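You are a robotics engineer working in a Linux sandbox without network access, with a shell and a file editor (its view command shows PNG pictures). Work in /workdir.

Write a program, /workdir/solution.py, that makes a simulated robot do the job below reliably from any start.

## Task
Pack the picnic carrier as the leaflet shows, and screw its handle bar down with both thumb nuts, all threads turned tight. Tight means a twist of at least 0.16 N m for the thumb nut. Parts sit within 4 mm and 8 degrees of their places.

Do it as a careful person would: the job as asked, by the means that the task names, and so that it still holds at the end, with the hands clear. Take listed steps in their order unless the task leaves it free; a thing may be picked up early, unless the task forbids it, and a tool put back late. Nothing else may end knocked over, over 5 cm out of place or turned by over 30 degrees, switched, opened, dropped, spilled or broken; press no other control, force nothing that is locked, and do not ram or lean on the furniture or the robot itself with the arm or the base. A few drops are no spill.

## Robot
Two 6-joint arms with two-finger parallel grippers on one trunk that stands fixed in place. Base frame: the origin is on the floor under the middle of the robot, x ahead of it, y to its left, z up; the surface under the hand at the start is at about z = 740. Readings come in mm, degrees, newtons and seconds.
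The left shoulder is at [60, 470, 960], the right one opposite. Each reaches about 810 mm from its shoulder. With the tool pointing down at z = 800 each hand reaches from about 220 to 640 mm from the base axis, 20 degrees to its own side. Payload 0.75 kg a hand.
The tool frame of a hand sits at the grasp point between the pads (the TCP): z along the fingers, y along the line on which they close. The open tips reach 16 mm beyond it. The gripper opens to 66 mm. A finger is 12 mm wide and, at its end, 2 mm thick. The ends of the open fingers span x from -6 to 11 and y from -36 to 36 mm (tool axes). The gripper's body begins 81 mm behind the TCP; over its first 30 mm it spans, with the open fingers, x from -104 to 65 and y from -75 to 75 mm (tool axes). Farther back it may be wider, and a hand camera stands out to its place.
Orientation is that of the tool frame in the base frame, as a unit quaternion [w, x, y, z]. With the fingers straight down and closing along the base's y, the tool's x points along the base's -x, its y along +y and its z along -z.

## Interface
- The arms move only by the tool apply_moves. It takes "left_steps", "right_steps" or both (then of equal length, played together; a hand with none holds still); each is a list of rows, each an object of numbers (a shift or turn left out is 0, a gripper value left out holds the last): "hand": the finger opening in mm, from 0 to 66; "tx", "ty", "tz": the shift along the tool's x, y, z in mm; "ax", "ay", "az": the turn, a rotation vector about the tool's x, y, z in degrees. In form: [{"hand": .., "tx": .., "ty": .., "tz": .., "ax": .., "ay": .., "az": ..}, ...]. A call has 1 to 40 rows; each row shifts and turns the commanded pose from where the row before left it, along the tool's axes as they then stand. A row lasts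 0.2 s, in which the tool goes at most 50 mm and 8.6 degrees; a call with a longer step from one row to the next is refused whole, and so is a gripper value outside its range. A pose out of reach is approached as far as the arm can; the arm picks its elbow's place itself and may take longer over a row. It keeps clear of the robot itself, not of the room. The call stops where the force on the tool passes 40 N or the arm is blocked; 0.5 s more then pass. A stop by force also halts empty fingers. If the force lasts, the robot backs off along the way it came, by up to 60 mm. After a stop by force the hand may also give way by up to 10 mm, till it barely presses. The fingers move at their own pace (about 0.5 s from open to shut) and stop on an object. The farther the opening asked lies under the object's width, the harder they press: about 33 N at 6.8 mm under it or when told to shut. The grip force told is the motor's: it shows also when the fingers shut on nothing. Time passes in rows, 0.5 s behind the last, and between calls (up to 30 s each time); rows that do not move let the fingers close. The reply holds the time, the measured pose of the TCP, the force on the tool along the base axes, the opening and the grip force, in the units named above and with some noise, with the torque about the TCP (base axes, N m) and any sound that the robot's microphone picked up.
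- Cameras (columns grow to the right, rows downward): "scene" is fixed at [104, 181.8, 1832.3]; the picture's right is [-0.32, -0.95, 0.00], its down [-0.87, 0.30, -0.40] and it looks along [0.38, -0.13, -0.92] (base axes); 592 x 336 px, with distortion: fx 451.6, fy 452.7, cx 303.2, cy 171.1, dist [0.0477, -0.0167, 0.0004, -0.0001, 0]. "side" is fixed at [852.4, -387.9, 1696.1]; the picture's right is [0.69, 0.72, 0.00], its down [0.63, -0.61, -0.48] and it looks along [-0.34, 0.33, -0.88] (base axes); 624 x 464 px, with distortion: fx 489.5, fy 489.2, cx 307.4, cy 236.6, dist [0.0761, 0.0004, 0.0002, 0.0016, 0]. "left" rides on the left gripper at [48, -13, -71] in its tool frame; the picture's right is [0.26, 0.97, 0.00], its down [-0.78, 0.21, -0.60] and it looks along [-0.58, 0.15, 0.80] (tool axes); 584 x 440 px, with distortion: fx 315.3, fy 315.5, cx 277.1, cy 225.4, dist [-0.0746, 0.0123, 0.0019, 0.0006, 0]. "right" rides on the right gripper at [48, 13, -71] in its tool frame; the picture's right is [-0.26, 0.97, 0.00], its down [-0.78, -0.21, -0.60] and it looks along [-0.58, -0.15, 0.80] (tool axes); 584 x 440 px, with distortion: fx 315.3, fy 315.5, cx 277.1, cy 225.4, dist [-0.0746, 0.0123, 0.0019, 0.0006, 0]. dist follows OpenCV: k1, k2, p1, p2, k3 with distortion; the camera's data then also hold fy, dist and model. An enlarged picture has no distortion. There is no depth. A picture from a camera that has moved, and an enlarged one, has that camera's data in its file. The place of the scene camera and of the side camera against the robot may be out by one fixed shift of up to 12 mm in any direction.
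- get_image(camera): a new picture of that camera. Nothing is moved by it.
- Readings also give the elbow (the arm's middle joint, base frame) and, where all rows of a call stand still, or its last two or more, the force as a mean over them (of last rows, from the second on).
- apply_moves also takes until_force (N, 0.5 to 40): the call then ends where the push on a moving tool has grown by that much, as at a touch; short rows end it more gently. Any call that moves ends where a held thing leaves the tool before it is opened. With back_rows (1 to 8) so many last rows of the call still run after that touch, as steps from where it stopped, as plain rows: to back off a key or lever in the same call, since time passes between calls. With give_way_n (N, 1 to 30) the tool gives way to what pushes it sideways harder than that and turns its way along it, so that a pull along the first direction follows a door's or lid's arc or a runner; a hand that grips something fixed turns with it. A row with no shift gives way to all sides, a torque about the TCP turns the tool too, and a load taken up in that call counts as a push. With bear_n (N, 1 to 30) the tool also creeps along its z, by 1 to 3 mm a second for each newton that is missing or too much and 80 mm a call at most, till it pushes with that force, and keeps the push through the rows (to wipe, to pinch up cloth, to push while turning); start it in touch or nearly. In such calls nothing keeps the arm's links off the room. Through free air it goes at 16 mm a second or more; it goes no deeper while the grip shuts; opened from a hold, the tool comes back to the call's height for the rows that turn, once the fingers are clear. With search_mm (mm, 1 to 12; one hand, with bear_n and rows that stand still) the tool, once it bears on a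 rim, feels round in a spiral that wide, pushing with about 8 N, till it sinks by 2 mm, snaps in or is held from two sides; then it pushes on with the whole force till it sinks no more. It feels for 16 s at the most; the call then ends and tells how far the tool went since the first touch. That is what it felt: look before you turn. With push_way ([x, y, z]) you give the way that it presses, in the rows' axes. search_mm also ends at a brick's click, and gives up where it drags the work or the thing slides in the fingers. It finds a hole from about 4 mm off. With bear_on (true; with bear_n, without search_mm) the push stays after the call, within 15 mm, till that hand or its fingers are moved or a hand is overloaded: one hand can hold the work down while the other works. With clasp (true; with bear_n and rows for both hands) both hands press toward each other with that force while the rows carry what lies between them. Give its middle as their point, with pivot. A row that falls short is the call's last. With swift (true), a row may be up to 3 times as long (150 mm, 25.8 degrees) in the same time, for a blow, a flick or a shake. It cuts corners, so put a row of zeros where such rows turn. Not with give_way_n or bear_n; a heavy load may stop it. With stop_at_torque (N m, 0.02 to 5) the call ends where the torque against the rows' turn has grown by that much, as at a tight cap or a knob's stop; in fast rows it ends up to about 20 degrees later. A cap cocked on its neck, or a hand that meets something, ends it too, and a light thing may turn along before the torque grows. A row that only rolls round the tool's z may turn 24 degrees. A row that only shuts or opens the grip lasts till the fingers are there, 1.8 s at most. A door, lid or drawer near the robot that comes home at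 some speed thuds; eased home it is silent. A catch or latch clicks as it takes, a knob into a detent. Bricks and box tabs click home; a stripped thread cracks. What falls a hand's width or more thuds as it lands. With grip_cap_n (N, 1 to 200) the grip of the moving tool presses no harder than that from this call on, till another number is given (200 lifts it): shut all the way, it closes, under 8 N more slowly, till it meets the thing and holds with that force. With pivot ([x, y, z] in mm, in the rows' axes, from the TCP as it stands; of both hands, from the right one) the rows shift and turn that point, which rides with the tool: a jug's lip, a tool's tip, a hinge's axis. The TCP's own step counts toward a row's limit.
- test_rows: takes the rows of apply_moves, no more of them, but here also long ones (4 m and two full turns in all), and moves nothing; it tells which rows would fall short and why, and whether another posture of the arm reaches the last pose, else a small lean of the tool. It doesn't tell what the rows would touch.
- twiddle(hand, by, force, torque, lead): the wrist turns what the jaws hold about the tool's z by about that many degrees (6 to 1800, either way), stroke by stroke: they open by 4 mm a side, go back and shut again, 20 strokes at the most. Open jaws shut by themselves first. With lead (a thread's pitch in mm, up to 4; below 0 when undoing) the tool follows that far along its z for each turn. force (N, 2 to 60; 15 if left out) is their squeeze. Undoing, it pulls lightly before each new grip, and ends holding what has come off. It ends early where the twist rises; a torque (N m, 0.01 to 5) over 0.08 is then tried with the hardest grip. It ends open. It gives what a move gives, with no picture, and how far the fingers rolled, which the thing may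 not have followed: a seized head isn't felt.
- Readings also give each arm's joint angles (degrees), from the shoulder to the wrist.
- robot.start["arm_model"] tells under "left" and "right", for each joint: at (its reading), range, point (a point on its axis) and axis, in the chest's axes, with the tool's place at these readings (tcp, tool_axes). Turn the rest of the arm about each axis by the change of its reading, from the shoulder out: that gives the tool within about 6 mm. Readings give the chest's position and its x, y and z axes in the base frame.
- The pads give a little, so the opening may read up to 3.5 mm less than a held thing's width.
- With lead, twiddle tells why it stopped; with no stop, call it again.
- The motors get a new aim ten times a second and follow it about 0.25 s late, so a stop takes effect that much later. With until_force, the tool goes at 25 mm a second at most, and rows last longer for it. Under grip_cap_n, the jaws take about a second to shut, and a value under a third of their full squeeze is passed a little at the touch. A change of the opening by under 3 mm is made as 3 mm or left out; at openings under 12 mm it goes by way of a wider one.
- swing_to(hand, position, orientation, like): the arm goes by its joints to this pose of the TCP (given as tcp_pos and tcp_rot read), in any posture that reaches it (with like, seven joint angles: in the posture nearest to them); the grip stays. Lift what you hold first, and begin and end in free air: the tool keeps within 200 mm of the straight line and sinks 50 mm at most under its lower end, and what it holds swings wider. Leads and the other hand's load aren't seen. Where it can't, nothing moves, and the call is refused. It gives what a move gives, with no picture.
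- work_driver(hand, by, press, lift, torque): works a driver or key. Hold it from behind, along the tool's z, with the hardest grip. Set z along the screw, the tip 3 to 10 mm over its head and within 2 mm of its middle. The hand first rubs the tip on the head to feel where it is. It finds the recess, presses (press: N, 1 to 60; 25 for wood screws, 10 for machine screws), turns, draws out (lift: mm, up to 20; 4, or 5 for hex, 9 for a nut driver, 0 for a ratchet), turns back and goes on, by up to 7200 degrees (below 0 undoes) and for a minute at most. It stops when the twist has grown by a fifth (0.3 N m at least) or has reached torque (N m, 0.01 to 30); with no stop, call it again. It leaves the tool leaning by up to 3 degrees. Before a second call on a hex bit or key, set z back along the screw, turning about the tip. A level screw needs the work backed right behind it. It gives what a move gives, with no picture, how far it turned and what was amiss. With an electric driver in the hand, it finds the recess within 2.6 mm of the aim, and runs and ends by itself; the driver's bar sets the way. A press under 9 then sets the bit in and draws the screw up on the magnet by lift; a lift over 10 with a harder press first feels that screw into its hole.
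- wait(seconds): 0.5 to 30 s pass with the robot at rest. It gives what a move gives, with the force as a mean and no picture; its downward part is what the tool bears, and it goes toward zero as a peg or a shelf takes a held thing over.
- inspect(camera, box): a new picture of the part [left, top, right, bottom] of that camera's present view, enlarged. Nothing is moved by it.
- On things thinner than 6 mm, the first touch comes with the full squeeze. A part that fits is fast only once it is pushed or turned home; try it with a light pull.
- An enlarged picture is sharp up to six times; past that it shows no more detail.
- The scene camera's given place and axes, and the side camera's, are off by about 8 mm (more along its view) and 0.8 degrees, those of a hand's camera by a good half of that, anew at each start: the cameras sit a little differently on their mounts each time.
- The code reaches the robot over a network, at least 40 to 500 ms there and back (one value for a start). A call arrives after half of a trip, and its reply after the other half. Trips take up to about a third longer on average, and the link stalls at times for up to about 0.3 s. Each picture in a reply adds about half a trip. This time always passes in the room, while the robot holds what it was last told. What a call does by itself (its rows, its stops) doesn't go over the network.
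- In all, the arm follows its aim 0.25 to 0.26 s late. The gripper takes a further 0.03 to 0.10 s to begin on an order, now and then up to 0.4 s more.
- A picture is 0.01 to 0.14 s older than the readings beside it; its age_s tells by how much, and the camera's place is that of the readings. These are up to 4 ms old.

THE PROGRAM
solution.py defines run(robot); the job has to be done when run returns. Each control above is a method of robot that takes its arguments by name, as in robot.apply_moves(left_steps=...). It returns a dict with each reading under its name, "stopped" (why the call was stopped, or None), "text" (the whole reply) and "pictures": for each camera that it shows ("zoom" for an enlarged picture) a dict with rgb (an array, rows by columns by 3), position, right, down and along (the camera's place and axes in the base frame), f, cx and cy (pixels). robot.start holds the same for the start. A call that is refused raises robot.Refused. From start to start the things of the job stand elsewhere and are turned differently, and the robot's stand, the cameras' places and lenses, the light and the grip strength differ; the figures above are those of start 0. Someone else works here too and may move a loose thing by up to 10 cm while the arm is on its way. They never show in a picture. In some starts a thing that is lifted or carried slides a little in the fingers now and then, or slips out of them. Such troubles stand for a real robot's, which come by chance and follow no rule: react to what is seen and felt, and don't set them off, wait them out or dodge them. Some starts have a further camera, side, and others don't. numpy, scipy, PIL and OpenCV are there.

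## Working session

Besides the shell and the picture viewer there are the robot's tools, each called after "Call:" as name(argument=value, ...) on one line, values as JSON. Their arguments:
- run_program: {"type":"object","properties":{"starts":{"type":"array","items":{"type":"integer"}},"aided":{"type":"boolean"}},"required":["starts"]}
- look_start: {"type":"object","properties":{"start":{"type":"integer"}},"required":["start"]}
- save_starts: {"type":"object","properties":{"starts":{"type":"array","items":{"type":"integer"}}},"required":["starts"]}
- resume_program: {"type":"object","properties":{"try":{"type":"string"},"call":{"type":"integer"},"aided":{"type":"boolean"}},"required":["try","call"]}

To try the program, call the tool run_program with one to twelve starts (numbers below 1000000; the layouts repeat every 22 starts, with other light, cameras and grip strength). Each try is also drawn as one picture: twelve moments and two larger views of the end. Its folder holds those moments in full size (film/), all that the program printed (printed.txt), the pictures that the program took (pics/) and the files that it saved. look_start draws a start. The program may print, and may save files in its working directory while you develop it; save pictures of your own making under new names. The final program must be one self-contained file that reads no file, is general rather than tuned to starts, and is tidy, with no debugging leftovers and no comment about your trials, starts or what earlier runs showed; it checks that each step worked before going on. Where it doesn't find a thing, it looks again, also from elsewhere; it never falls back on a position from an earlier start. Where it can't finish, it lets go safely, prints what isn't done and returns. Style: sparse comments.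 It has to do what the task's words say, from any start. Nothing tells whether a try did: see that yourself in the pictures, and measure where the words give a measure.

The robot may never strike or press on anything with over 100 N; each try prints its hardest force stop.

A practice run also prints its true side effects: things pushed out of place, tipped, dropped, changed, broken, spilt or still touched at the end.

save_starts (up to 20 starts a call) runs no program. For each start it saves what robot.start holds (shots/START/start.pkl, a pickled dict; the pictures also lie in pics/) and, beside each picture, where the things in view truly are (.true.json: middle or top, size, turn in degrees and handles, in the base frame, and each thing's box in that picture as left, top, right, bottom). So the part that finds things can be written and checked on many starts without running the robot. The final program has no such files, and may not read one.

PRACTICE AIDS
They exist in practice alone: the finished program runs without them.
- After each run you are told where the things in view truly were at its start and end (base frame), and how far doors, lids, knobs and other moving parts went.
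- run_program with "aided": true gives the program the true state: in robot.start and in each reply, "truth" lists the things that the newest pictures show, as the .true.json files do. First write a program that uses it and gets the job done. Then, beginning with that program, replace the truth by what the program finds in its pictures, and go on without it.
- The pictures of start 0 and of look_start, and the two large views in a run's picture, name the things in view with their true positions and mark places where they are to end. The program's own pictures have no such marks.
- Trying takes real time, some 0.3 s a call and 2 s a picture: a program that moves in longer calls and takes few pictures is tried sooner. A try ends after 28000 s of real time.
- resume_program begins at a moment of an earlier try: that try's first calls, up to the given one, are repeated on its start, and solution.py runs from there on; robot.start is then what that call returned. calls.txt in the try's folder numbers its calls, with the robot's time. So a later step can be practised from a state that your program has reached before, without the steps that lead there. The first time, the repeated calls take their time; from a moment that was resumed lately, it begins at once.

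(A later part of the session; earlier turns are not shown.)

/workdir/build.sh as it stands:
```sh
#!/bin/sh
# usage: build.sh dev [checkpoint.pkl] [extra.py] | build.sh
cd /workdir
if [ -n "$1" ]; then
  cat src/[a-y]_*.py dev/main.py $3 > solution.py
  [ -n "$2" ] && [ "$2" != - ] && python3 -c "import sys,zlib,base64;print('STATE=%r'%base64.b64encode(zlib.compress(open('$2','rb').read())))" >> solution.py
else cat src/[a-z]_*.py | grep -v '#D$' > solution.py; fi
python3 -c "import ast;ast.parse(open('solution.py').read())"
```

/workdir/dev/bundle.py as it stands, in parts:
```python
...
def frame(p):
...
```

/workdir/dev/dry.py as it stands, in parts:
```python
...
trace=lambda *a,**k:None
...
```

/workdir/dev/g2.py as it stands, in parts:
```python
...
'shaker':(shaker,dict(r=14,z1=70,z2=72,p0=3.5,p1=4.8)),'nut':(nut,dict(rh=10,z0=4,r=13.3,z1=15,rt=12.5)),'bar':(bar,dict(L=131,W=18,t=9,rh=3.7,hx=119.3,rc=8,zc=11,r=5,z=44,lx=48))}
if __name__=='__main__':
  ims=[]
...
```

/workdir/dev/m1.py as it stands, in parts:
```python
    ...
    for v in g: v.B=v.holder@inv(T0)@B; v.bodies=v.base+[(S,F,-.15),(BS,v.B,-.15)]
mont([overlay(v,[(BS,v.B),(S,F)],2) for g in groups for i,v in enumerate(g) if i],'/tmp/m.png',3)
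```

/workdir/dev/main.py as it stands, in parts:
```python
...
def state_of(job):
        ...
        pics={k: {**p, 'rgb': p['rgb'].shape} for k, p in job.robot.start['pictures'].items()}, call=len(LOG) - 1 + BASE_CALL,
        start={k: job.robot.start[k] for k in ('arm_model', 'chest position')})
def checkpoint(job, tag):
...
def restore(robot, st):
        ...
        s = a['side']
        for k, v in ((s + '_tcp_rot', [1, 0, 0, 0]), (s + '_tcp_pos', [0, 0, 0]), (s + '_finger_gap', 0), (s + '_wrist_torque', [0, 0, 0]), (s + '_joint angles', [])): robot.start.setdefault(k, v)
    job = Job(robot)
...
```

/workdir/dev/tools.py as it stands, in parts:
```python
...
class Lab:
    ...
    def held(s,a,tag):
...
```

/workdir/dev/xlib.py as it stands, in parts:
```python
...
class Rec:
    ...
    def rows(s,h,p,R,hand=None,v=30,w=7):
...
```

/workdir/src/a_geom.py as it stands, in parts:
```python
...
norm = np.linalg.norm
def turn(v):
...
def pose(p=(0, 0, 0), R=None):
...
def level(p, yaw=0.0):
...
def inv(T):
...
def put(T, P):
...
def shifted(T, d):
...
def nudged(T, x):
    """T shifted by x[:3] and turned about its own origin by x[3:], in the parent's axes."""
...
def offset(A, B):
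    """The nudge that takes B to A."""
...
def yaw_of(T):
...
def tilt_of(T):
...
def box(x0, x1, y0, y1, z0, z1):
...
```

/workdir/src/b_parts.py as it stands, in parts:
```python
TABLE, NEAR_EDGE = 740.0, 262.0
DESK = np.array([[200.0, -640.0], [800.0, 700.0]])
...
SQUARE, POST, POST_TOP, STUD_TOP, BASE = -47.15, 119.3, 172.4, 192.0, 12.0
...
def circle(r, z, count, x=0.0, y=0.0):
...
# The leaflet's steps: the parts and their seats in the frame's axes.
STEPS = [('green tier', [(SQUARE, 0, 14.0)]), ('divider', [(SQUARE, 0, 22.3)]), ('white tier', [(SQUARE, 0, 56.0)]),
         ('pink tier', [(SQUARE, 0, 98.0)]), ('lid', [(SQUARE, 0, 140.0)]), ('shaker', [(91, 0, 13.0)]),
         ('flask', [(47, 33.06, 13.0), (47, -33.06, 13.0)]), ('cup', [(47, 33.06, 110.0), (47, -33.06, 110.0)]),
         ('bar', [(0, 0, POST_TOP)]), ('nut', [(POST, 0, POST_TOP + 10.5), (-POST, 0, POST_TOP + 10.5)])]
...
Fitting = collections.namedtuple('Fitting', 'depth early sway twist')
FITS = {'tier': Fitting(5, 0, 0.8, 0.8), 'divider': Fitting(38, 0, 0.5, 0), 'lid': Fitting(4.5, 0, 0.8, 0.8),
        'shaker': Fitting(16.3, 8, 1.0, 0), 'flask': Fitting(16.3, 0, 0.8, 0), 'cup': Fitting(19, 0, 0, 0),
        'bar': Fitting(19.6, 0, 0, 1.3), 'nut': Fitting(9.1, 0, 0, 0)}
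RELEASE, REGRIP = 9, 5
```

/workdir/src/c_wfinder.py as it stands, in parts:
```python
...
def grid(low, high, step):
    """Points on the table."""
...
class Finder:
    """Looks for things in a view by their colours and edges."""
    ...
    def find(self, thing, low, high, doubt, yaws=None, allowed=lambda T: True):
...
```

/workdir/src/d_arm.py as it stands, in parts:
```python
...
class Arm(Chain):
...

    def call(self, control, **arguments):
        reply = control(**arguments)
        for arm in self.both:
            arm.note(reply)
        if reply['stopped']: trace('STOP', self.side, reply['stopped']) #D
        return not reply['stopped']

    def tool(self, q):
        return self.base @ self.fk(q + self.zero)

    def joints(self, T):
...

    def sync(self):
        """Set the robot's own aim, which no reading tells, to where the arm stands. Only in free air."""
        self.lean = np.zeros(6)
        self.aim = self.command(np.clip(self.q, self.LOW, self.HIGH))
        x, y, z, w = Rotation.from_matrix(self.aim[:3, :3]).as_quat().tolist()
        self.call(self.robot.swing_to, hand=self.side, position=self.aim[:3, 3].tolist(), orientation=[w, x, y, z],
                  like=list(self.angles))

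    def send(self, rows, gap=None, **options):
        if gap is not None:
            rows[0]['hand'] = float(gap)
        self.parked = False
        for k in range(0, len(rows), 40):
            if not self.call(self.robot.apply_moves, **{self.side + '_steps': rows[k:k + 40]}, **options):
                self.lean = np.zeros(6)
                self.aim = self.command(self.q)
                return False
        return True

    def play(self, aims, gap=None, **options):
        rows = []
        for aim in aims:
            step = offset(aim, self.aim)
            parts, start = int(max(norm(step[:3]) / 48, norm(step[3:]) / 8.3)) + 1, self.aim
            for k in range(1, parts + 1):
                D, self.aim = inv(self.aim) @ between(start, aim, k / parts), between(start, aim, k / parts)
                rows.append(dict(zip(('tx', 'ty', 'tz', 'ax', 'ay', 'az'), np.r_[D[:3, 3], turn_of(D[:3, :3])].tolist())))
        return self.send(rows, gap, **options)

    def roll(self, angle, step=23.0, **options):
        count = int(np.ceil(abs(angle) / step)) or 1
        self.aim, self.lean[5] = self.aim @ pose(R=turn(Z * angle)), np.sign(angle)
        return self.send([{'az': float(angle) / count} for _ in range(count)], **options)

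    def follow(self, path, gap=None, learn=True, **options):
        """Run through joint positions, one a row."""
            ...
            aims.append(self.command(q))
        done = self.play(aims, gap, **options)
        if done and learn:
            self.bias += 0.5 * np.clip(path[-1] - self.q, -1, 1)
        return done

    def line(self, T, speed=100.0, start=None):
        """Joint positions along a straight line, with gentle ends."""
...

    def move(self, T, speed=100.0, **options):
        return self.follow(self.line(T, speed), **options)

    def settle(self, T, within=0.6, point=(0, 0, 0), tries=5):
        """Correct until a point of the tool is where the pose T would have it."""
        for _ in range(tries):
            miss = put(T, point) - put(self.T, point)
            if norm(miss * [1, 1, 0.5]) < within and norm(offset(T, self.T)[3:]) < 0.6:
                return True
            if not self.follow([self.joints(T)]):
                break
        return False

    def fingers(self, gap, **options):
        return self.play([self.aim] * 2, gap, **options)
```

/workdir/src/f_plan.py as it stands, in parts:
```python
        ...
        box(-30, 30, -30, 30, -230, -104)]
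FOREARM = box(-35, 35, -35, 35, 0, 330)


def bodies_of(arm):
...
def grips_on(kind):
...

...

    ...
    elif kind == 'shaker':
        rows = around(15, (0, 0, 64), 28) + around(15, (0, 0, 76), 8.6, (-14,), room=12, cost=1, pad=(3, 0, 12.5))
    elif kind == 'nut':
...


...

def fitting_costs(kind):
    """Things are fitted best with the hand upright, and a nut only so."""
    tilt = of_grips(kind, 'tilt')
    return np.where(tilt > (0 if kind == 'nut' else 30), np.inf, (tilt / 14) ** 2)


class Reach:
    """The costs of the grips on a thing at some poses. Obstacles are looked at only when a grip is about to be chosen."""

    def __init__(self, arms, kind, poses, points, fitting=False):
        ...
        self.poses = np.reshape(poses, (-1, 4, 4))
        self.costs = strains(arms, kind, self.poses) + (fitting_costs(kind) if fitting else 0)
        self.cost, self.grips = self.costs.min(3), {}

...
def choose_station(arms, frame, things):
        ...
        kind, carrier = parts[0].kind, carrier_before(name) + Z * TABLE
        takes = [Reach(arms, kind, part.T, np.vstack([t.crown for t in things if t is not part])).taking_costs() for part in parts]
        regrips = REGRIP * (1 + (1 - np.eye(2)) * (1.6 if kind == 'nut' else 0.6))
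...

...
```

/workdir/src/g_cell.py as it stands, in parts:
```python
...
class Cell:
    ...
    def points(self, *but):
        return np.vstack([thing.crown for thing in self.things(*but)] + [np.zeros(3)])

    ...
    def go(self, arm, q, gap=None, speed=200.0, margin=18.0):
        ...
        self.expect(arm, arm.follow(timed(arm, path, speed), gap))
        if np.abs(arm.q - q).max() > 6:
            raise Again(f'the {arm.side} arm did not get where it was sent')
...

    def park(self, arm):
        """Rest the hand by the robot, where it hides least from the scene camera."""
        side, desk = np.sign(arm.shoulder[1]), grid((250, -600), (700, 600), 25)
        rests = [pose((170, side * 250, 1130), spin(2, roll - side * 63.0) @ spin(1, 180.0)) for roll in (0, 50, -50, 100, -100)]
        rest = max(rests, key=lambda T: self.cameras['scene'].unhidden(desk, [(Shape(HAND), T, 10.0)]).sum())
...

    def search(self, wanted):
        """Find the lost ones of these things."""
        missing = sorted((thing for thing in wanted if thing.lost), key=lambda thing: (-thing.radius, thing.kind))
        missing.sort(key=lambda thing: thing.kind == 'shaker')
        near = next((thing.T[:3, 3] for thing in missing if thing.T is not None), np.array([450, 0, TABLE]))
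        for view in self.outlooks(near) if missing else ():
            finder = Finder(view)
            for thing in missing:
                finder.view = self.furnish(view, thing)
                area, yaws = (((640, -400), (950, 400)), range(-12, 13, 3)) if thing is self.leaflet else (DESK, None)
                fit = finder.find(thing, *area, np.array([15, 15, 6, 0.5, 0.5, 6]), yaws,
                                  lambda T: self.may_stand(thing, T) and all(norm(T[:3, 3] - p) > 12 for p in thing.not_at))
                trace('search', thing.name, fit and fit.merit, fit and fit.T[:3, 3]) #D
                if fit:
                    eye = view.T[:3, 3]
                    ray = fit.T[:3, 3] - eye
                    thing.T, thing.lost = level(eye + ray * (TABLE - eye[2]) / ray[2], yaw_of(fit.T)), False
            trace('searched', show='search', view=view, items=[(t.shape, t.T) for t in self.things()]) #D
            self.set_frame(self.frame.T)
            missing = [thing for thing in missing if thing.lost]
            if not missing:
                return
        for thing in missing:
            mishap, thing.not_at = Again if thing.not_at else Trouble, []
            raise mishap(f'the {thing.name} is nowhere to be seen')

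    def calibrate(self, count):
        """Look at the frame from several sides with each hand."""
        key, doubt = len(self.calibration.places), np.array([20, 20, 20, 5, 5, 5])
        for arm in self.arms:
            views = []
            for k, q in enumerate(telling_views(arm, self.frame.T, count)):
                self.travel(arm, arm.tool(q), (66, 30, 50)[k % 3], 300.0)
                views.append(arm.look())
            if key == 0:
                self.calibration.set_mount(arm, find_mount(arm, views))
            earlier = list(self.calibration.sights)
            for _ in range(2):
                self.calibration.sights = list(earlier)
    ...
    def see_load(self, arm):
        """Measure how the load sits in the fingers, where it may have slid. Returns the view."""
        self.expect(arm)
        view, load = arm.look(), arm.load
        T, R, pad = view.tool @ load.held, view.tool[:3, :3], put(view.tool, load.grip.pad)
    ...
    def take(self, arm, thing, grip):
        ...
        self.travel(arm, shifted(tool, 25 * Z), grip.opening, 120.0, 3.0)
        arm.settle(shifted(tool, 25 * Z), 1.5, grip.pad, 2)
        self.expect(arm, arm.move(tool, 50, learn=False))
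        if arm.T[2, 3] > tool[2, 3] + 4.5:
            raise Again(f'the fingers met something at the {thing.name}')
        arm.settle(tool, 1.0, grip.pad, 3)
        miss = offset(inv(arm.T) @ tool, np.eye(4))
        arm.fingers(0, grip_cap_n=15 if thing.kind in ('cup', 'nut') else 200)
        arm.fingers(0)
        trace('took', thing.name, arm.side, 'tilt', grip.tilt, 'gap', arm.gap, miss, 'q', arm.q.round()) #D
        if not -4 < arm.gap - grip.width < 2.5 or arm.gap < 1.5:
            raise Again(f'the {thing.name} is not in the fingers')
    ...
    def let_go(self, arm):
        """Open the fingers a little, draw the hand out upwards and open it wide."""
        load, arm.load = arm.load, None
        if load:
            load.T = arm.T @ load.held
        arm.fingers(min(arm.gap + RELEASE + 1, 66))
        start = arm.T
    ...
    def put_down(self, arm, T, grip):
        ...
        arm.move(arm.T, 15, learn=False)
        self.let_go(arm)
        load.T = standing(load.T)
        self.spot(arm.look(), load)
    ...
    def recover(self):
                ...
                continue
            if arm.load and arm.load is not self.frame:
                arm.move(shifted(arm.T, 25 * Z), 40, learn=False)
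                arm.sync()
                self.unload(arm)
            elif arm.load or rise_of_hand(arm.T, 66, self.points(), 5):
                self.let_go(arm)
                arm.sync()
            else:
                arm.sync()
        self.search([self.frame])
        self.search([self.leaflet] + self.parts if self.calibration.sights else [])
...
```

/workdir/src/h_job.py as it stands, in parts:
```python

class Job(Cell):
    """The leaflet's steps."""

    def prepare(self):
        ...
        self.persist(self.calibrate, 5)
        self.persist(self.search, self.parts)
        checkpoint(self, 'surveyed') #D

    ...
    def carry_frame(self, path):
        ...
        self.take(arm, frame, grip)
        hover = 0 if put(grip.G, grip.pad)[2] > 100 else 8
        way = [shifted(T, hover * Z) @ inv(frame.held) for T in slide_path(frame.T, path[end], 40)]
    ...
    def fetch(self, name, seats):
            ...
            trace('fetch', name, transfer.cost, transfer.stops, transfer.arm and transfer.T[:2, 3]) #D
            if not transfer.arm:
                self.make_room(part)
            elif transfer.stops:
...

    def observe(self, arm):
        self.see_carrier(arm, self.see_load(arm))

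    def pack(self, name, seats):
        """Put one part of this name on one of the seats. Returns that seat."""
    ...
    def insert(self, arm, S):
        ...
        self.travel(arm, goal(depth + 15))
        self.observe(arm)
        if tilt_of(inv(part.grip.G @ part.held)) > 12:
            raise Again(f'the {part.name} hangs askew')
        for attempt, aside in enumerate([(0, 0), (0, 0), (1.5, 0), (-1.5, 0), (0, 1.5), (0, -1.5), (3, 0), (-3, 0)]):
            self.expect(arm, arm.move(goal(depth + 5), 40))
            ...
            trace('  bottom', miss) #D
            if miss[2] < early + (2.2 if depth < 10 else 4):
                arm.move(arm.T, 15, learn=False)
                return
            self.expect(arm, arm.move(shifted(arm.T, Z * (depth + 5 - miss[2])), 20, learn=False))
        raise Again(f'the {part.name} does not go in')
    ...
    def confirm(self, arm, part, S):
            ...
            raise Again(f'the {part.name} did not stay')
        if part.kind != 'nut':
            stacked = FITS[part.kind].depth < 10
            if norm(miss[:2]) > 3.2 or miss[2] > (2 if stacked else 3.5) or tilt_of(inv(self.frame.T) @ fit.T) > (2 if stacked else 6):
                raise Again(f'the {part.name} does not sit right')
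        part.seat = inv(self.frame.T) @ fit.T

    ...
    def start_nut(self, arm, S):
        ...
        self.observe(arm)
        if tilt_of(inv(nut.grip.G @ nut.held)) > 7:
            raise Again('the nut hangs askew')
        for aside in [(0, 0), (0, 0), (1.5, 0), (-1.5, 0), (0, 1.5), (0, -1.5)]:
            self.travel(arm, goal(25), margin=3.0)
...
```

Call:
run_program(starts=[4], aided=true)

```text
start 4: the program ran to its end; ended at 58 s after 227 calls; force stops 0; side effects: none; picture: runs/029_start4/film.png
truly, at the start (base frame, mm): carrier frame middle [394.0, -10.0, 836.0], turned 178.0 degrees; green tier middle [578.0, 336.0, 763.0], turned 119.0 degrees; white tier middle [361.0, 351.0, 763.0], turned 35.0 degrees; pink tier middle [531.0, 172.0, 763.0], turned 93.0 degrees; cross divider middle [314.0, -342.0, 755.0], turned 9.0 degrees; tier lid middle [331.0, 170.0, 754.0], turned 143.0 degrees; sake flask middle [561.0, -200.0, 798.0], turned -141.0 degrees; sake cup middle [588.0, -22.0, 754.0], turned 172.0 degrees; sake flask middle [325.0, -183.0, 798.0], turned 71.0 degrees; sake cup middle [440.0, -249.0, 754.0], turned -87.0 degrees; spice shaker middle [407.0, -350.0, 780.0], turned 17.0 degrees; handle bar middle [496.0, -519.0, 765.0], turned -52.0 degrees; thumb nut middle [419.0, -157.0, 748.0], turned -6.0 degrees; thumb nut middle [242.0, -136.0, 748.0], turned -60.0 degrees; leaflet middle [745.0, -60.0, 873.0], turned -92.0 degrees
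truly, at the end (base frame, mm): carrier frame middle [394.0, -10.0, 836.0], turned 178.0 degrees; green tier middle [578.0, 336.0, 763.0], turned 119.0 degrees; white tier middle [361.0, 351.0, 763.0], turned 35.0 degrees; pink tier middle [531.0, 172.0, 763.0], turned 93.0 degrees; cross divider middle [314.0, -342.0, 755.0], turned 9.0 degrees; tier lid middle [331.0, 170.0, 754.0], turned 143.0 degrees; sake flask middle [561.0, -200.0, 798.0], turned -141.0 degrees; sake cup middle [588.0, -22.0, 754.0], turned 172.0 degrees; sake flask middle [325.0, -183.0, 798.0], turned 71.0 degrees; sake cup middle [440.0, -249.0, 754.0], turned -87.0 degrees; spice shaker middle [407.0, -350.0, 780.0], turned 17.0 degrees; handle bar middle [496.0, -519.0, 765.0], turned -52.0 degrees; thumb nut middle [419.0, -157.0, 748.0], turned -6.0 degrees; thumb nut middle [242.0, -136.0, 748.0], turned -60.0 degrees; leaflet middle [745.0, -60.0, 873.0], turned -92.0 degrees
226
```

```bash
cd /workdir; cat > dev/t2.py <<'E'
exec(open('/workdir/dev/off.py').read())
import re
out=pickle.load(open('runs/029_start4/body.pkl','rb'))
print(out[5][-1][:600]); print(out[120][-1][:500])
tab={}
for x,y,yaw,tilt,P,q,t in out:
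    m=re.search(r"row (\d+): the arm would meet",t); o=re.search(r"row (\d+)",t)
    tab.setdefault((y,tilt,yaw),{})[x]= int(P[max(int(m.group(1))-3,0)][2,3]) if m else ('o%d'%P[max(int(o.group(1))-3,0)][2,3] if o else 'ok')
for k in sorted(tab): print(k,*[f'{x}:{v}' for x,v in tab[k].items()])
E
python3 dev/t2.py
```

```text
right hand would fall short: row 21, 22, 23, 24, 25, 26, 27, 28, 29, 30, 31, 32, 33, 34, 35 (row 21: the arm would meet the robot's body; short by 4.0 mm and 0.0 degrees; no clear posture reaches the last pose from here)
every row is in reach
(-250, 0, -135) 60:o1000 150:o1000
(-250, 0, -90) 150:848 180:848 200:848 220:824 240:760 260:ok 280:ok
(-250, 0, -45) 60:848 150:848 180:848 200:848 220:816 240:752 260:ok 280:ok
(-250, 0, 0) 60:848 150:848 180:848 200:784 220:760 240:752 260:ok 280:ok
(-250, 0, 45) 60:848 150:848 180:848 200:848 220:816 240:752 260:ok 280:ok
(-250, 0, 90) 60:848 150:848 180:848 200:848 220:824 240:760 260:ok 280:ok
(-250, 0, 135) 60:848 150:848 180:848 200:848 220:816 240:760 260:ok 280:ok
(-250, 0, 180) 60:848 150:848 180:848 200:792 220:ok 240:ok 260:ok 280:ok
(-130, -15, -135) 60:o1000 150:o1000 180:o1000 200:o1000 220:o1000 240:o1000 260:o1000 280:o1000
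(-130, -15, -45) 60:856 150:856 180:856 200:856 220:832 240:808 260:768 280:ok
(-130, -15, 0) 60:848 150:848 180:848 200:808 220:776 240:776 260:768 280:ok
(-130, -15, 45) 60:856 150:856 180:856 200:856 220:832 240:808 260:768 280:ok
(-130, -15, 90) 60:856 150:856 180:856 200:856 220:840 240:808 260:776 280:ok
(-130, -15, 135) 60:856 150:856 180:856 200:848 220:832 240:808 260:776 280:760
(-130, -15, 180) 60:848 150:848 180:840 200:808 220:768 240:768 260:768 280:768
(-130, 0, -135) 60:o1000 150:o1000 180:o1000 200:o1000
(-130, 0, -90) 200:848 220:824 240:760 260:ok 280:ok
(-130, 0, -45) 60:848 150:848 180:848 200:848 220:816 240:752 260:ok 280:ok
(-130, 0, 0) 60:848 150:848 180:848 200:784 220:760 240:752 260:ok 280:ok
(-130, 0, 45) 60:848 150:848 180:848 200:848 220:816 240:752 260:ok 280:ok
(-130, 0, 90) 60:848 150:848 180:848 200:848 220:824 240:760 260:ok 280:ok
(-130, 0, 135) 60:848 150:848 180:848 200:848 220:816 240:760 260:ok 280:ok
(-130, 0, 180) 60:848 150:848 180:848 200:792 220:ok 240:ok 260:ok 280:ok
(-130, 15, -135) 60:o1000
(-130, 15, -90) 150:840 180:840 200:840 220:800 240:ok 260:ok 280:ok
(-130, 15, -45) 60:856 150:856 180:840 200:840 220:776 240:ok 260:ok 280:ok
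(-130, 15, 0) 60:848 150:848 180:848 200:744 220:ok 240:ok 260:ok 280:ok
(-130, 15, 45) 60:856 150:856 180:840 200:840 220:776 240:ok 260:ok 280:ok
(-130, 15, 90) 60:856 150:840 180:840 200:840 220:800 240:ok 260:ok 280:ok
(-130, 15, 135) 60:856 150:856 180:840 200:840 220:784 240:ok 260:ok 280:ok
(-130, 15, 180) 60:848 150:848 180:848 200:ok 220:ok 240:ok 260:ok 280:ok
```

```bash
cd /workdir; cat > dev/j1.py <<'E'
exec(open('/workdir/dev/off.py').read())
def records(run):
    L=pickle.load(open(glob.glob(f'/workdir/runs/{run}*/log.pkl')[0],'rb')); st=L[0][2]; out=[]
    for side in ('left','right'):
        ch=Chain(st['arm_model'][side],st['chest position']); aim=None; q0=None
        def rd(r):
            w,x,y,z=r[side+'_tcp_rot']; return pose(r[side+'_tcp_pos'],Rotation.from_quat([x,y,z,w]).as_matrix())
        for n,(name,k,r) in enumerate(L):
            if side+'_tcp_rot' not in r: continue
            q=ch.ik(rd(r))
            if name=='swing_to' and k['hand']==side:
                w,x,y,z=k['orientation']; aim=pose(k['position'],Rotation.from_quat([x,y,z,w]).as_matrix())
            elif side+'_steps' in k and aim is not None:
                cs=[ch.ik(aim)]
                for row in k[side+'_steps']:
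                    aim=aim@pose([row.get(c,0) for c in('tx','ty','tz')],turn([row.get(c,0) for c in('ax','ay','az')])); cs.append(ch.ik(aim))
                if r['stopped'] or 'out of reach' in r['text']: aim=rd(r) if r['stopped'] else None
                else: out.append(dict(run=run,side=side,n=n,c=np.array(cs),q0=q0,q=q,sag=ch.sag(q),gap=r[side+'_finger_gap'],ch=ch))
            q0=q
    return out
if __name__=='__main__':
    import matplotlib; matplotlib.use('Agg'); import matplotlib.pyplot as plt
    runs=['027_start0','028_start1','028_start3']
    fig,ax=plt.subplots(4,6,figsize=(19,11))
    for i,(run,side) in enumerate([(runs[0],'left'),(runs[1],'left'),(runs[2],'left'),(runs[2],'right')]):
        R=[r for r in records(run) if r['side']==side]
        for j in range(6):
            for sel,col in ((lambda r:len(r['c'])==2,'r'),(lambda r:len(r['c'])==3,'g'),(lambda r:len(r['c'])>3,'b')):
                S=[r for r in R if sel(r)]
                ax[i,j].plot([np.arcsinh((r['q'][j]-r['q0'][j])*5)/5 for r in S],[r['c'][-1][j]-r['q'][j]+r['sag'][j] for r in S],col+'.',ms=3)
            ax[i,j].set_ylim(-1.8,1.8); ax[i,j].set_xlim(-1,1); ax[i,j].grid()
    plt.tight_layout(); plt.savefig('/tmp/m.png',dpi=85)
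E
python3 dev/j1.py
```

```text
Traceback (most recent call last):
  File "/workdir/dev/j1.py", line 22, in <module>
    import matplotlib; matplotlib.use('Agg'); import matplotlib.pyplot as plt
    ^^^^^^^^^^^^^^^^^
ModuleNotFoundError: No module named 'matplotlib'
```

```bash
cd /workdir; cat >> dev/off.py <<'E'
def plots(cells,cols,xl,yl,size=(300,230),out='/tmp/m.png'):
    ims=[]
    for title,series in cells:
        im=np.full((size[1],size[0],3),255,np.uint8)
        f=lambda x,y:(int((x-xl[0])/(xl[1]-xl[0])*size[0]),int((yl[1]-y)/(yl[1]-yl[0])*size[1]))
        for g in np.arange(-4,4.1,.5): cv2.line(im,f(xl[0],g),f(xl[1],g),(0,0,0) if g==0 else (215,215,215)); cv2.line(im,f(g,yl[0]),f(g,yl[1]),(0,0,0) if g==0 else (215,215,215))
        for xs,ys,col in series:
            for x,y in zip(xs,ys): cv2.circle(im,f(x,y),1,col,-1)
        cv2.putText(im,title,(3,14),0,.45,(0,0,0)); cv2.rectangle(im,(0,0),(size[0]-1,size[1]-1),(0,0,0)); ims.append(im)
    cv2.imwrite(out,np.vstack([np.hstack(ims[i:i+cols]) for i in range(0,len(ims),cols)]))
E
python3 - <<'E'
s=open('/workdir/dev/j1.py').read().split("if __name__")[0]
s+='''if __name__=='__main__':
    runs=['027_start0','028_start1','028_start3']; cells=[]
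    for run,side in [(runs[0],'left'),(runs[1],'left'),(runs[2],'left'),(runs[2],'right')]:
        R=[r for r in records(run) if r['side']==side]
        for j in range(6):
            ser=[]
            for sel,col in ((lambda r:len(r['c'])>3,(255,0,0)),(lambda r:len(r['c'])==3,(0,160,0)),(lambda r:len(r['c'])==2,(0,0,255))):
                S=[r for r in R if sel(r)]
                ser.append(([np.arcsinh((r['q'][j]-r['q0'][j])*5)/5 for r in S],[r['c'][-1][j]-r['q'][j]+r['sag'][j] for r in S],col))
            cells.append((f'{run} {side} j{j}',ser))
    plots(cells,6,(-1.3,1.3),(-1.8,1.8))
'''
open('/workdir/dev/j1.py','w').write(s)
E
python3 dev/j1.py
```

```text
(no output)
```

View /tmp/m.png

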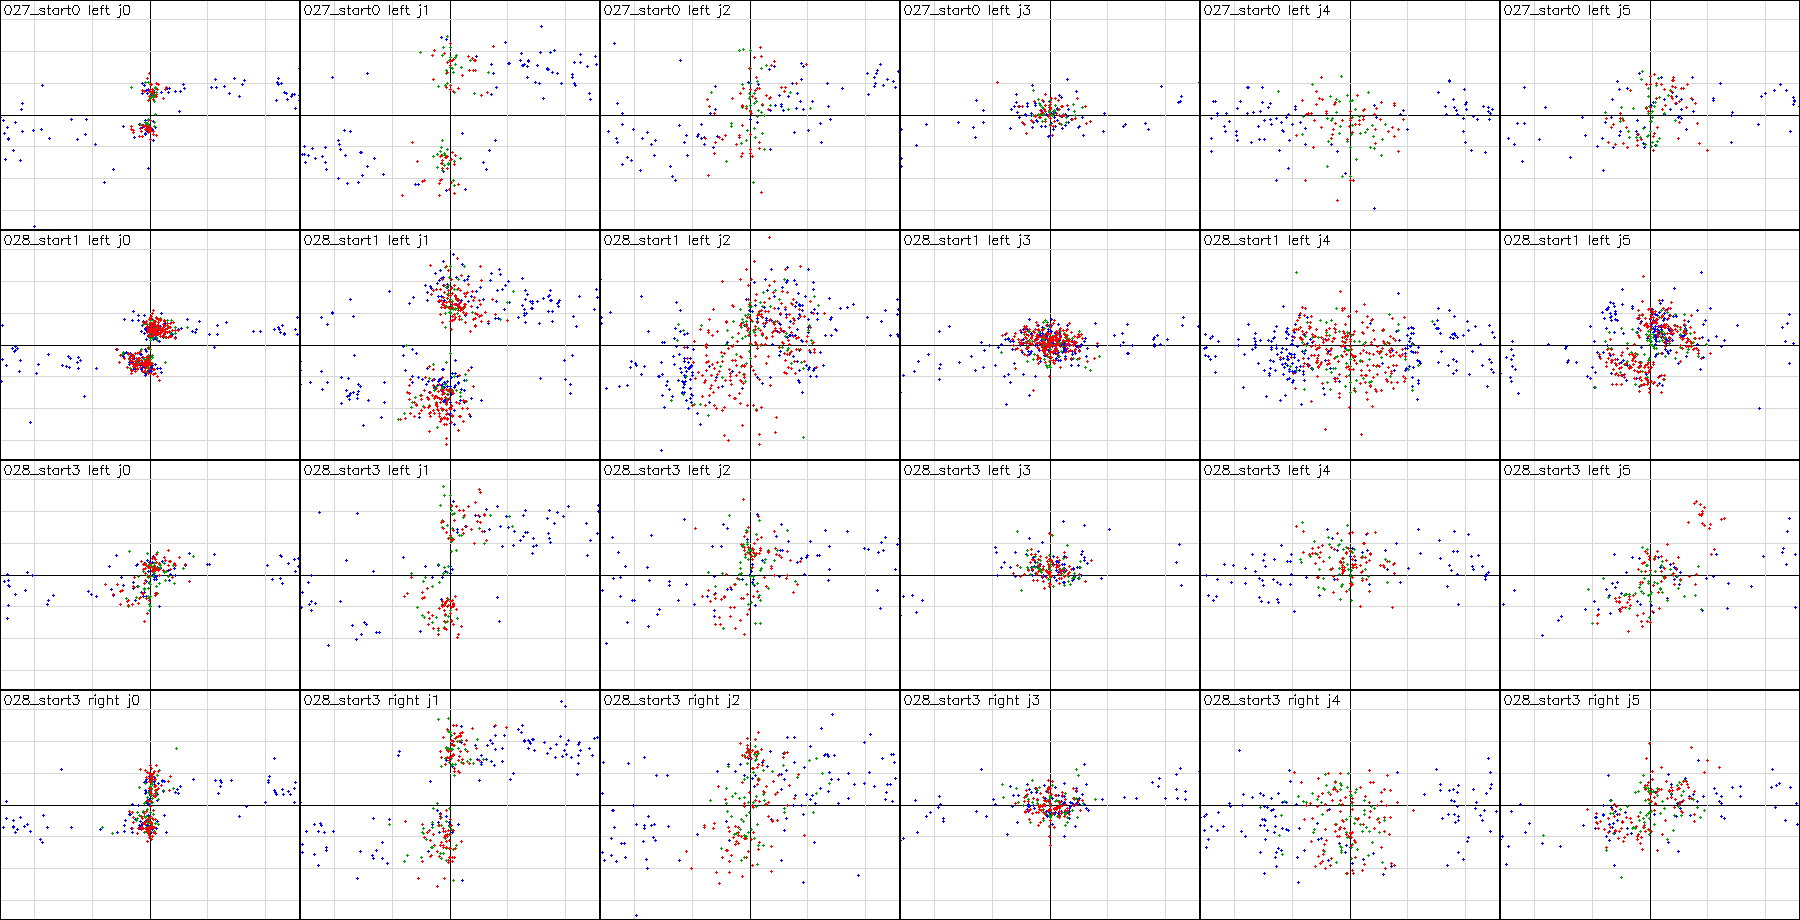

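```bash
cd /workdir; cat > dev/ed.py <<'E'
def sub(p,a,b,n=1):
    p='/workdir/'+p; s=open(p).read(); assert s.count(a)==n,(p,a,s.count(a)); open(p,'w').write(s.replace(a,b))
def cut(p,a,z,b):
    """replace from the start of a up to (not including) z"""
    p='/workdir/'+p; s=open(p).read(); assert s.count(a)==1,(p,a,s.count(a)); i=s.index(a); j=s.index(z,i+1) if z else len(s); open(p,'w').write(s[:i]+b+s[j:])
E
python3 - <<'E'
import sys,re; sys.path.insert(0,'/workdir/dev')
from ed import *
# ---- arm
cut('src/d_arm.py','    def call(self','    def tool(self','''    def call(self, control, **arguments):
        reply = control(**arguments)
        for arm in self.both:
            arm.note(reply)
        if self.load:
            self.load.T = self.T @ self.load.held
        if reply['stopped']: trace('STOP', self.side, reply['stopped'][:110]) #D
        return reply

''')
cut('src/d_arm.py','    def sync(self','    def play(self','''    def sync(self):
        """Set the robot's own aim, which no reading tells, to where the arm stands. Only in free air."""
        self.lean = np.zeros(6)
        for _ in range(5):
            self.aim = self.command(np.clip(self.q, self.LOW, self.HIGH))
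            x, y, z, w = Rotation.from_matrix(self.aim[:3, :3]).as_quat().tolist()
            try:
                return self.call(self.robot.swing_to, hand=self.side, position=self.aim[:3, 3].tolist(),
                                 orientation=[w, x, y, z], like=list(self.angles))
            except self.robot.Refused:
                row = dict(zip(('tx', 'ty', 'tz'), (20 * self.read[2, :3]).tolist()))
                self.call(self.robot.apply_moves, **{self.side + '_steps': [row]})
        raise Trouble(f'the {self.side} arm is stuck')

    def send(self, rows, gap=None, **options):
        """Run the rows. False if a torque limit stopped them; any other stop, or a lost load, is a mishap."""
        if gap is not None:
            rows[0]['hand'] = float(gap)
        self.parked = False
        for k in range(0, len(rows), 40):
            reply, load = self.call(self.robot.apply_moves, **{self.side + '_steps': rows[k:k + 40]}, **options), self.load
            if reply['stopped']:
                self.lean = np.zeros(6)
                self.aim = self.command(self.q)
            if load and self.gap < 0.45 * load.grip.width:
                self.load, load.lost = None, True
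                raise Again(f'the {load.name} slipped from the hand')
            if reply['stopped'] and 'stop_at_torque' in options:
                return False
            if reply['stopped'] or 'out of reach' in reply['text']:
                if not reply['stopped']: trace('REACH', reply['text'][reply['text'].index('out of reach'):][:150], self.q) #D
                raise Again(f'the {self.side} arm did not get where it was sent')
        return True

''')
cut('src/d_arm.py','        done = self.play(aims','    def line(self','''        self.play(aims, gap, **options)
        if learn:
            self.bias = np.clip(self.bias + 0.5 * np.clip(path[-1] - self.q, -0.7, 0.7), -0.8, 0.8)

''')
cut('src/d_arm.py','    def move(self',None,'''    def move(self, T, speed=100.0, **options):
        self.follow(self.line(T, speed), **options)

    def settle(self, T, within=0.6, point=(0, 0, 0), tries=7):
        """Correct until a point of the tool is where the pose T would have it, asking less with each try."""
        for k in range(tries):
            miss, ease = put(T, point) - put(self.T, point), 1 + 0.2 * k
            if norm(miss * [1, 1, 0.5]) < within * ease and norm(offset(T, self.T)[3:]) < 0.6 * ease:
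                break
            self.follow([self.joints(T)])

    def fingers(self, gap, **options):
        self.play([self.aim] * 2, gap, **options)
''')
for p in ('src/g_cell.py','src/h_job.py'):
    s=open('/workdir/'+p).read()
    s=re.sub(r'self\.expect\(arm, (arm\..*)\)\n',r'\1\n',s); open('/workdir/'+p,'w').write(s)
# ---- parts
sub('src/b_parts.py',"""[(SQUARE, 0, 14.0)]), ('divider', [(SQUARE, 0, 22.3)]), ('white tier', [(SQUARE, 0, 56.0)]),
         ('pink tier', [(SQUARE, 0, 98.0)]), ('lid', [(SQUARE, 0, 140.0)]), ('shaker', [(91, 0, 13.0)]),
         ('flask', [(47, 33.06, 13.0), (47, -33.06, 13.0)])""","""[(SQUARE, 0, 14.7)]), ('divider', [(SQUARE, 0, 23.0)]), ('white tier', [(SQUARE, 0, 57.0)]),
         ('pink tier', [(SQUARE, 0, 99.1)]), ('lid', [(SQUARE, 0, 141.2)]), ('shaker', [(91, 0, 14.0)]),
         ('flask', [(47, 33.06, 14.0), (47, -33.06, 14.0)])""")
sub('src/b_parts.py',"""{'tier': Fitting(5, 0, 0.8, 0.8), 'divider': Fitting(38, 0, 0.5, 0), 'lid': Fitting(4.5, 0, 0.8, 0.8),
        'shaker': Fitting(16.3, 8, 1.0, 0), 'flask': Fitting(16.3, 0, 0.8, 0)""","""{'tier': Fitting(4.2, 0, 0.8, 0.8), 'divider': Fitting(38, 0, 0.5, 0), 'lid': Fitting(4, 0, 0.8, 0.8),
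        'shaker': Fitting(15.3, 7, 1.0, 0), 'flask': Fitting(15.3, 0, 0.8, 0)""")
# ---- plan
sub('src/f_plan.py',"FOREARM = box(-35, 35, -35, 35, 0, 330)\n","FOREARM = box(-35, 35, -35, 35, 0, 330)\nTRUNK = np.mgrid[130:191:20, -640:641:8, 842:843].reshape(3, -1).T\n")
sub('src/f_plan.py',"around(15, (0, 0, 76), 8.6, (-14,), room=12, cost=1, pad=(3, 0, 12.5))","around(15, (0, 0, 76.5), 8.6, (-14,), room=12, cost=1, pad=(3, 0, 13))")
cut('src/f_plan.py','def fitting_costs','class Reach','''def fitting_costs(arms, kind):
    """Things are fitted best with the hand upright, a nut only so, and a tier with the camera outside its wall."""
    tilt, aside = of_grips(kind, 'tilt'), np.linalg.inv(of_grips(kind, 'G'))[..., 1, 3]
    blind = np.array([(kind == 'tier') & (aside * arm.eye[1, 3] > 0) for arm in arms])
    return np.where(tilt > (0 if kind == 'nut' else 30), np.inf, (tilt / 14) ** 2) + 15 * blind


''')
sub('src/f_plan.py','(fitting_costs(kind) if','(fitting_costs(arms, kind) if')
sub('src/f_plan.py','''fitting_costs(kind)
            for at in zip(*np.nonzero(extra < np.inf)):
                grip = grips_on(kind)[at]
                extra[at] += tightness(shifted(T, Z * TABLE) @ grip.G, grip.width + RELEASE, carrier)
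''','''fitting_costs(arms, kind)
            for row, k in np.argwhere(extra[0] < np.inf):
                grip = grips_on(kind)[row, k]
                extra[:, row, k] += tightness(shifted(T, Z * TABLE) @ grip.G, grip.width + RELEASE, carrier)
''')
sub('src/f_plan.py',"np.vstack([t.crown for t in things if t is not part])).taking_costs() for part in parts]","np.vstack([TRUNK] + [t.crown for t in things if t is not part])).taking_costs()\n                 for part in parts]")
# ---- cell
sub('src/g_cell.py',"[thing.crown for thing in self.things(*but)] + [np.zeros(3)]","[TRUNK] + [thing.crown for thing in self.things(*but) if not thing.lost]")
cut('src/g_cell.py','        if np.abs(arm.q - q).max() > 6','    def park(self','\n')
sub('src/g_cell.py',"pose((170, side * 250, 1130), spin(2, roll - side * 63.0)","pose((80, side * 225, 1130), spin(2, roll - side * 85.0)")
cut('src/g_cell.py','    def search(self','    def calibrate(self','''    def search(self, wanted):
        """Find the lost ones of these things. A doubtful likeness counts only when no view shows a better one."""
        missing = sorted((thing for thing in wanted if thing.lost), key=lambda thing: (thing.kind == 'shaker', -thing.radius))
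        near = next((thing.T[:3, 3] for thing in missing if thing.T is not None), np.array([450, 0, TABLE]))
        doubtful = []
        for view in self.outlooks(near) if missing else ():
            finder = Finder(view)
            for thing in (thing for thing in missing if thing.lost):
                merit, T = self.seek(finder, view, thing)
                if merit > 0.32:
                    thing.T, thing.lost = T, False
                elif merit:
                    doubtful.append((merit, thing, T))
            trace('searched', show='search', view=view, items=[(t.shape, t.T) for t in self.things() if not t.lost]) #D
            if not any(thing.lost for thing in missing):
                break
        for _, thing, T in sorted(doubtful, key=lambda sighting: -sighting[0]):
            if thing.lost and self.may_stand(thing, T):
                thing.T, thing.lost = T, False
        self.set_frame(self.frame.T)
        for thing in (thing for thing in missing if thing.lost):
            mishap, thing.not_at = Again if thing.not_at else Trouble, []
            raise mishap(f'the {thing.name} is nowhere to be seen')

    def seek(self, finder, view, thing):
        """The merit and the pose of the thing's best likeness in the view."""
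        finder.view = self.furnish(view, thing)
        area, yaws = (((640, -400), (950, 400)), range(-12, 13, 3)) if thing is self.leaflet else (DESK, None)
        fit = finder.find(thing, *area, np.array([15, 15, 6, 0.5, 0.5, 6]), yaws,
                          lambda T: self.may_stand(thing, T) and all(norm(T[:3, 3] - p) > 12 for p in thing.not_at))
        trace('search', thing.name, fit and fit.merit, fit and fit.T[:3, 3]) #D
        if not fit:
            return 0, None
        eye = view.T[:3, 3]
        ray = fit.T[:3, 3] - eye
        return fit.merit, level(eye + ray * (TABLE - eye[2]) / ray[2], yaw_of(fit.T))

''')
sub('src/g_cell.py','''        self.expect(arm)
        view, load''','''        view, load''')
sub('src/g_cell.py','''        arm.settle(shifted(tool, 25 * Z), 1.5, grip.pad, 2)
        arm.move(tool, 50, learn=False)
        if arm.T[2, 3] > tool[2, 3] + 4.5:
            raise Again(f'the fingers met something at the {thing.name}')
        arm.settle(tool, 1.0, grip.pad, 3)
''','''        arm.settle(shifted(tool, 25 * Z), 1.5, grip.pad, 2)
        if thing.kind in ('shaker', 'frame'):
            arm.move(shifted(tool, 5 * Z), 40)
            arm.settle(shifted(tool, 5 * Z), 0.8, grip.pad)
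        arm.move(tool, 30, learn=False)
        if arm.T[2, 3] > tool[2, 3] + 5:
            raise Again(f'the fingers met something at the {thing.name}')
        if thing is not self.frame:
            arm.settle(tool, 1.0, grip.pad, 5)
''')
sub('src/g_cell.py','''        load, arm.load = arm.load, None
        if load:
            load.T = arm.T @ load.held
        arm.fingers(min''','''        arm.load = None
        arm.fingers(min''')
cut('src/g_cell.py','''            if arm.load and arm.load is not self.frame''','''        self.search([self.frame])''','''            if arm.load and arm.load is not self.frame:
                arm.move(shifted(arm.T, 25 * Z), 40, learn=False)
            elif arm.load or rise_of_hand(arm.T, 66, self.points(), 5):
                self.let_go(arm)
            arm.sync()
            if arm.load:
                self.unload(arm)
''')
# ---- job
sub('src/h_job.py',"""        self.persist(self.search, self.parts)
""","""        self.leaflet.lost = True
        self.persist(self.search, [self.leaflet] + self.parts)
""")
cut('src/h_job.py','        hover = 0 if','        self.let_go(arm)\n        frame.T','''        start, hover = frame.T, 0
        while put(grip.G, grip.pad)[2] < 100 and frame.T[2, 3] < start[2, 3] + 2.5 and hover < 25:
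            hover += 5
            arm.follow([arm.joints(shifted(start, hover * Z) @ inv(frame.held))], learn=False)
        trace('  lifted', hover, offset(frame.T, start)) #D
        way = np.array([shifted(T, hover * Z) @ inv(frame.held) for T in slide_path(start, path[end], 40)])
        arm.follow(timed(arm, arm.joints(way), 50.0), learn=False)
        lag = offset(path[end], frame.T) * [1, 1, 0, 0, 0, 1]
        lead = nudged(path[end], lag.clip(-15, 15)) @ inv(frame.held)
        arm.follow(arm.line(shifted(lead, hover * Z), 30, way[-1]), learn=False)
        trace('  carried', lag, offset(frame.T, path[end]), arm.gap) #D
        arm.move(standing(frame.T) @ inv(frame.held), 15, learn=False)
''')
sub('src/h_job.py','''            if not transfer.arm:
                self.make_room(part)''','''            if not transfer.arm and not part.not_at:
                part.lost, part.not_at = True, [part.T[:3, 3] + 20 * Z]
                raise Again(f'no grip takes the {name} where it seems to be')
            if not transfer.arm:
                self.make_room(part)''')
cut('src/h_job.py','    def observe(self','    def pack(self','''    def observe(self, arm, S):
        """Measure the load and the carrier, and make sure that this hold still takes the load to the seat S."""
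        self.see_carrier(arm, self.see_load(arm))
        part = arm.load
        askew, tool = tilt_of(inv(part.grip.G @ part.held)), self.frame.T @ shifted(S, FITS[part.kind].early * Z) @ inv(part.held)
        if askew > (7 if part.kind == 'nut' else 12) or tightness(tool, arm.gap, self.points(part)) + strain(arm, tool) == np.inf:
            trace('  askew', askew, tightness(tool, arm.gap, self.points(part)), strain(arm, tool)) #D
            raise Again(f'the {part.name} has slid too far in the fingers')

''')
sub('src/h_job.py','self.observe(arm)','self.observe(arm, S)',6)
sub('src/h_job.py','''        if tilt_of(inv(part.grip.G @ part.held)) > 12:
            raise Again(f'the {part.name} hangs askew')
''','')
sub('src/h_job.py','''        if tilt_of(inv(nut.grip.G @ nut.held)) > 7:
            raise Again('the nut hangs askew')
''','')
sub('src/h_job.py','''            if miss[2] < early + (2.2 if depth < 10 else 4):
                arm.move(arm.T, 15, learn=False)
                return
''','''            if seated(part.kind, miss - np.r_[early * Z, 0, 0, 0]):
                arm.move(goal(miss[2] + 0.8), 15, learn=False)
                arm.settle(goal(miss[2] + 0.8), 0.7, part.held[:3, 3], 3 * (part.kind in ('tier', 'lid', 'cup')))
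                trace('  centred', offset(inv(self.frame.T) @ part.T, S)) #D
                return
''')
cut('src/h_job.py',"        if part.kind != 'nut':\n            stacked","        part.seat = inv","""        if part.kind != 'nut' and (norm(miss[:2]) > 3.2 or not seated(part.kind, miss)):
            raise Again(f'the {part.name} does not sit right')
""")
sub('src/h_job.py','''

class Job(Cell):''','''

def seated(kind, miss):
    """Whether a part that misses its seat by so much is all the way in. A shallow foot must be in on all sides."""
    if FITS[kind].depth < 10:
        return miss[2] + 50 * np.radians(np.abs(miss[3:5]).max()) < 2.7
    return miss[2] < 4 and norm(miss[3:5]) < 7


class Job(Cell):''')
E
grep -n "expect\|not_at" src/*.py | cut -c1-170; ./build.sh dev; python3 dev/dry.py 2 4 | cut -c1-700
```

```text
src/c_wfinder.py:108:    def rate(self, thing, fit, expected=False):
src/c_wfinder.py:109:        """Give the fit its merit. Where the thing is expected, its edges count even in poor light."""
src/c_wfinder.py:113:        fit.merit = fit.score * max(self.paint(thing, fit.T), 0.5 * expected) * min(shown / 0.6, 1)
src/f_plan.py:20:        self.hull, self.lost, self.not_at = Block(self.shape.corners), T is None, []
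src/g_cell.py:131:            mishap, thing.not_at = Again if thing.not_at else Trouble, []
src/g_cell.py:139:                          lambda T: self.may_stand(thing, T) and all(norm(T[:3, 3] - p) > 12 for p in thing.not_at))
src/g_cell.py:186:            thing.not_at.append(p)
src/g_cell.py:250:        arm.load, thing.grip, thing.not_at = thing, grip, []
src/h_job.py:120:            if not transfer.arm and not part.not_at:
src/h_job.py:121:                part.lost, part.not_at = True, [part.T[:3, 3] + 20 * Z]
2 21s 20 lid:l0.0(0+0)v divid:l10.0(0+0)v nut:r0.0(0+0)v FRAME green:l0.0(0+0)>(0+0) divid:l0.0(0+0)>(0+0) white:l0.0(0+0)>(0+0) pink :l0.0(0+0)>(0+0) lid:l0.0(0+0)>(0+0) shake:r14.0(0+0)>(1+3) flask:r0.0(0+0)>(0+0) flask:r0.0(0+0)>(0+0) cup:r0.0(0+0)>(0+0) cup:r42.0(1+0)v cup:r0.0(0+0)>(0+0) bar:r0.0(0+0)>(0+0) nut:r0.0(0+0)>(0+3) nut:r20.0(0+0)v nut:l30.0(1+0)v nut:l0.0(0+0)>(0+3)
4 21s 18 flask:r0.0(0+0)v nut:r0.0(0+0)v nut:r10.0(0+0)v FRAME green:l0.0(0+0)>(0+1) divid:r0.0(0+0)>(1+0) white:l0.0(0+0)>(1+1) pink :l10.0(0+0)>(0+0) lid:l10.0(0+0)>(1+0) shake:r14.0(0+0)>(0+3) flask:r0.0(0+0)>(0+0) flask:r0.0(1+0)>(0+0) cup:r0.0(0+0)>(0+0) cup:r42.0(1+0)v cup:r0.0(0+0)>(0+0) bar:r0.0(0+0)>(0+0) nut:r0.0(0+0)>(0+3) nut:r0.0(0+0)>(2+3)
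```

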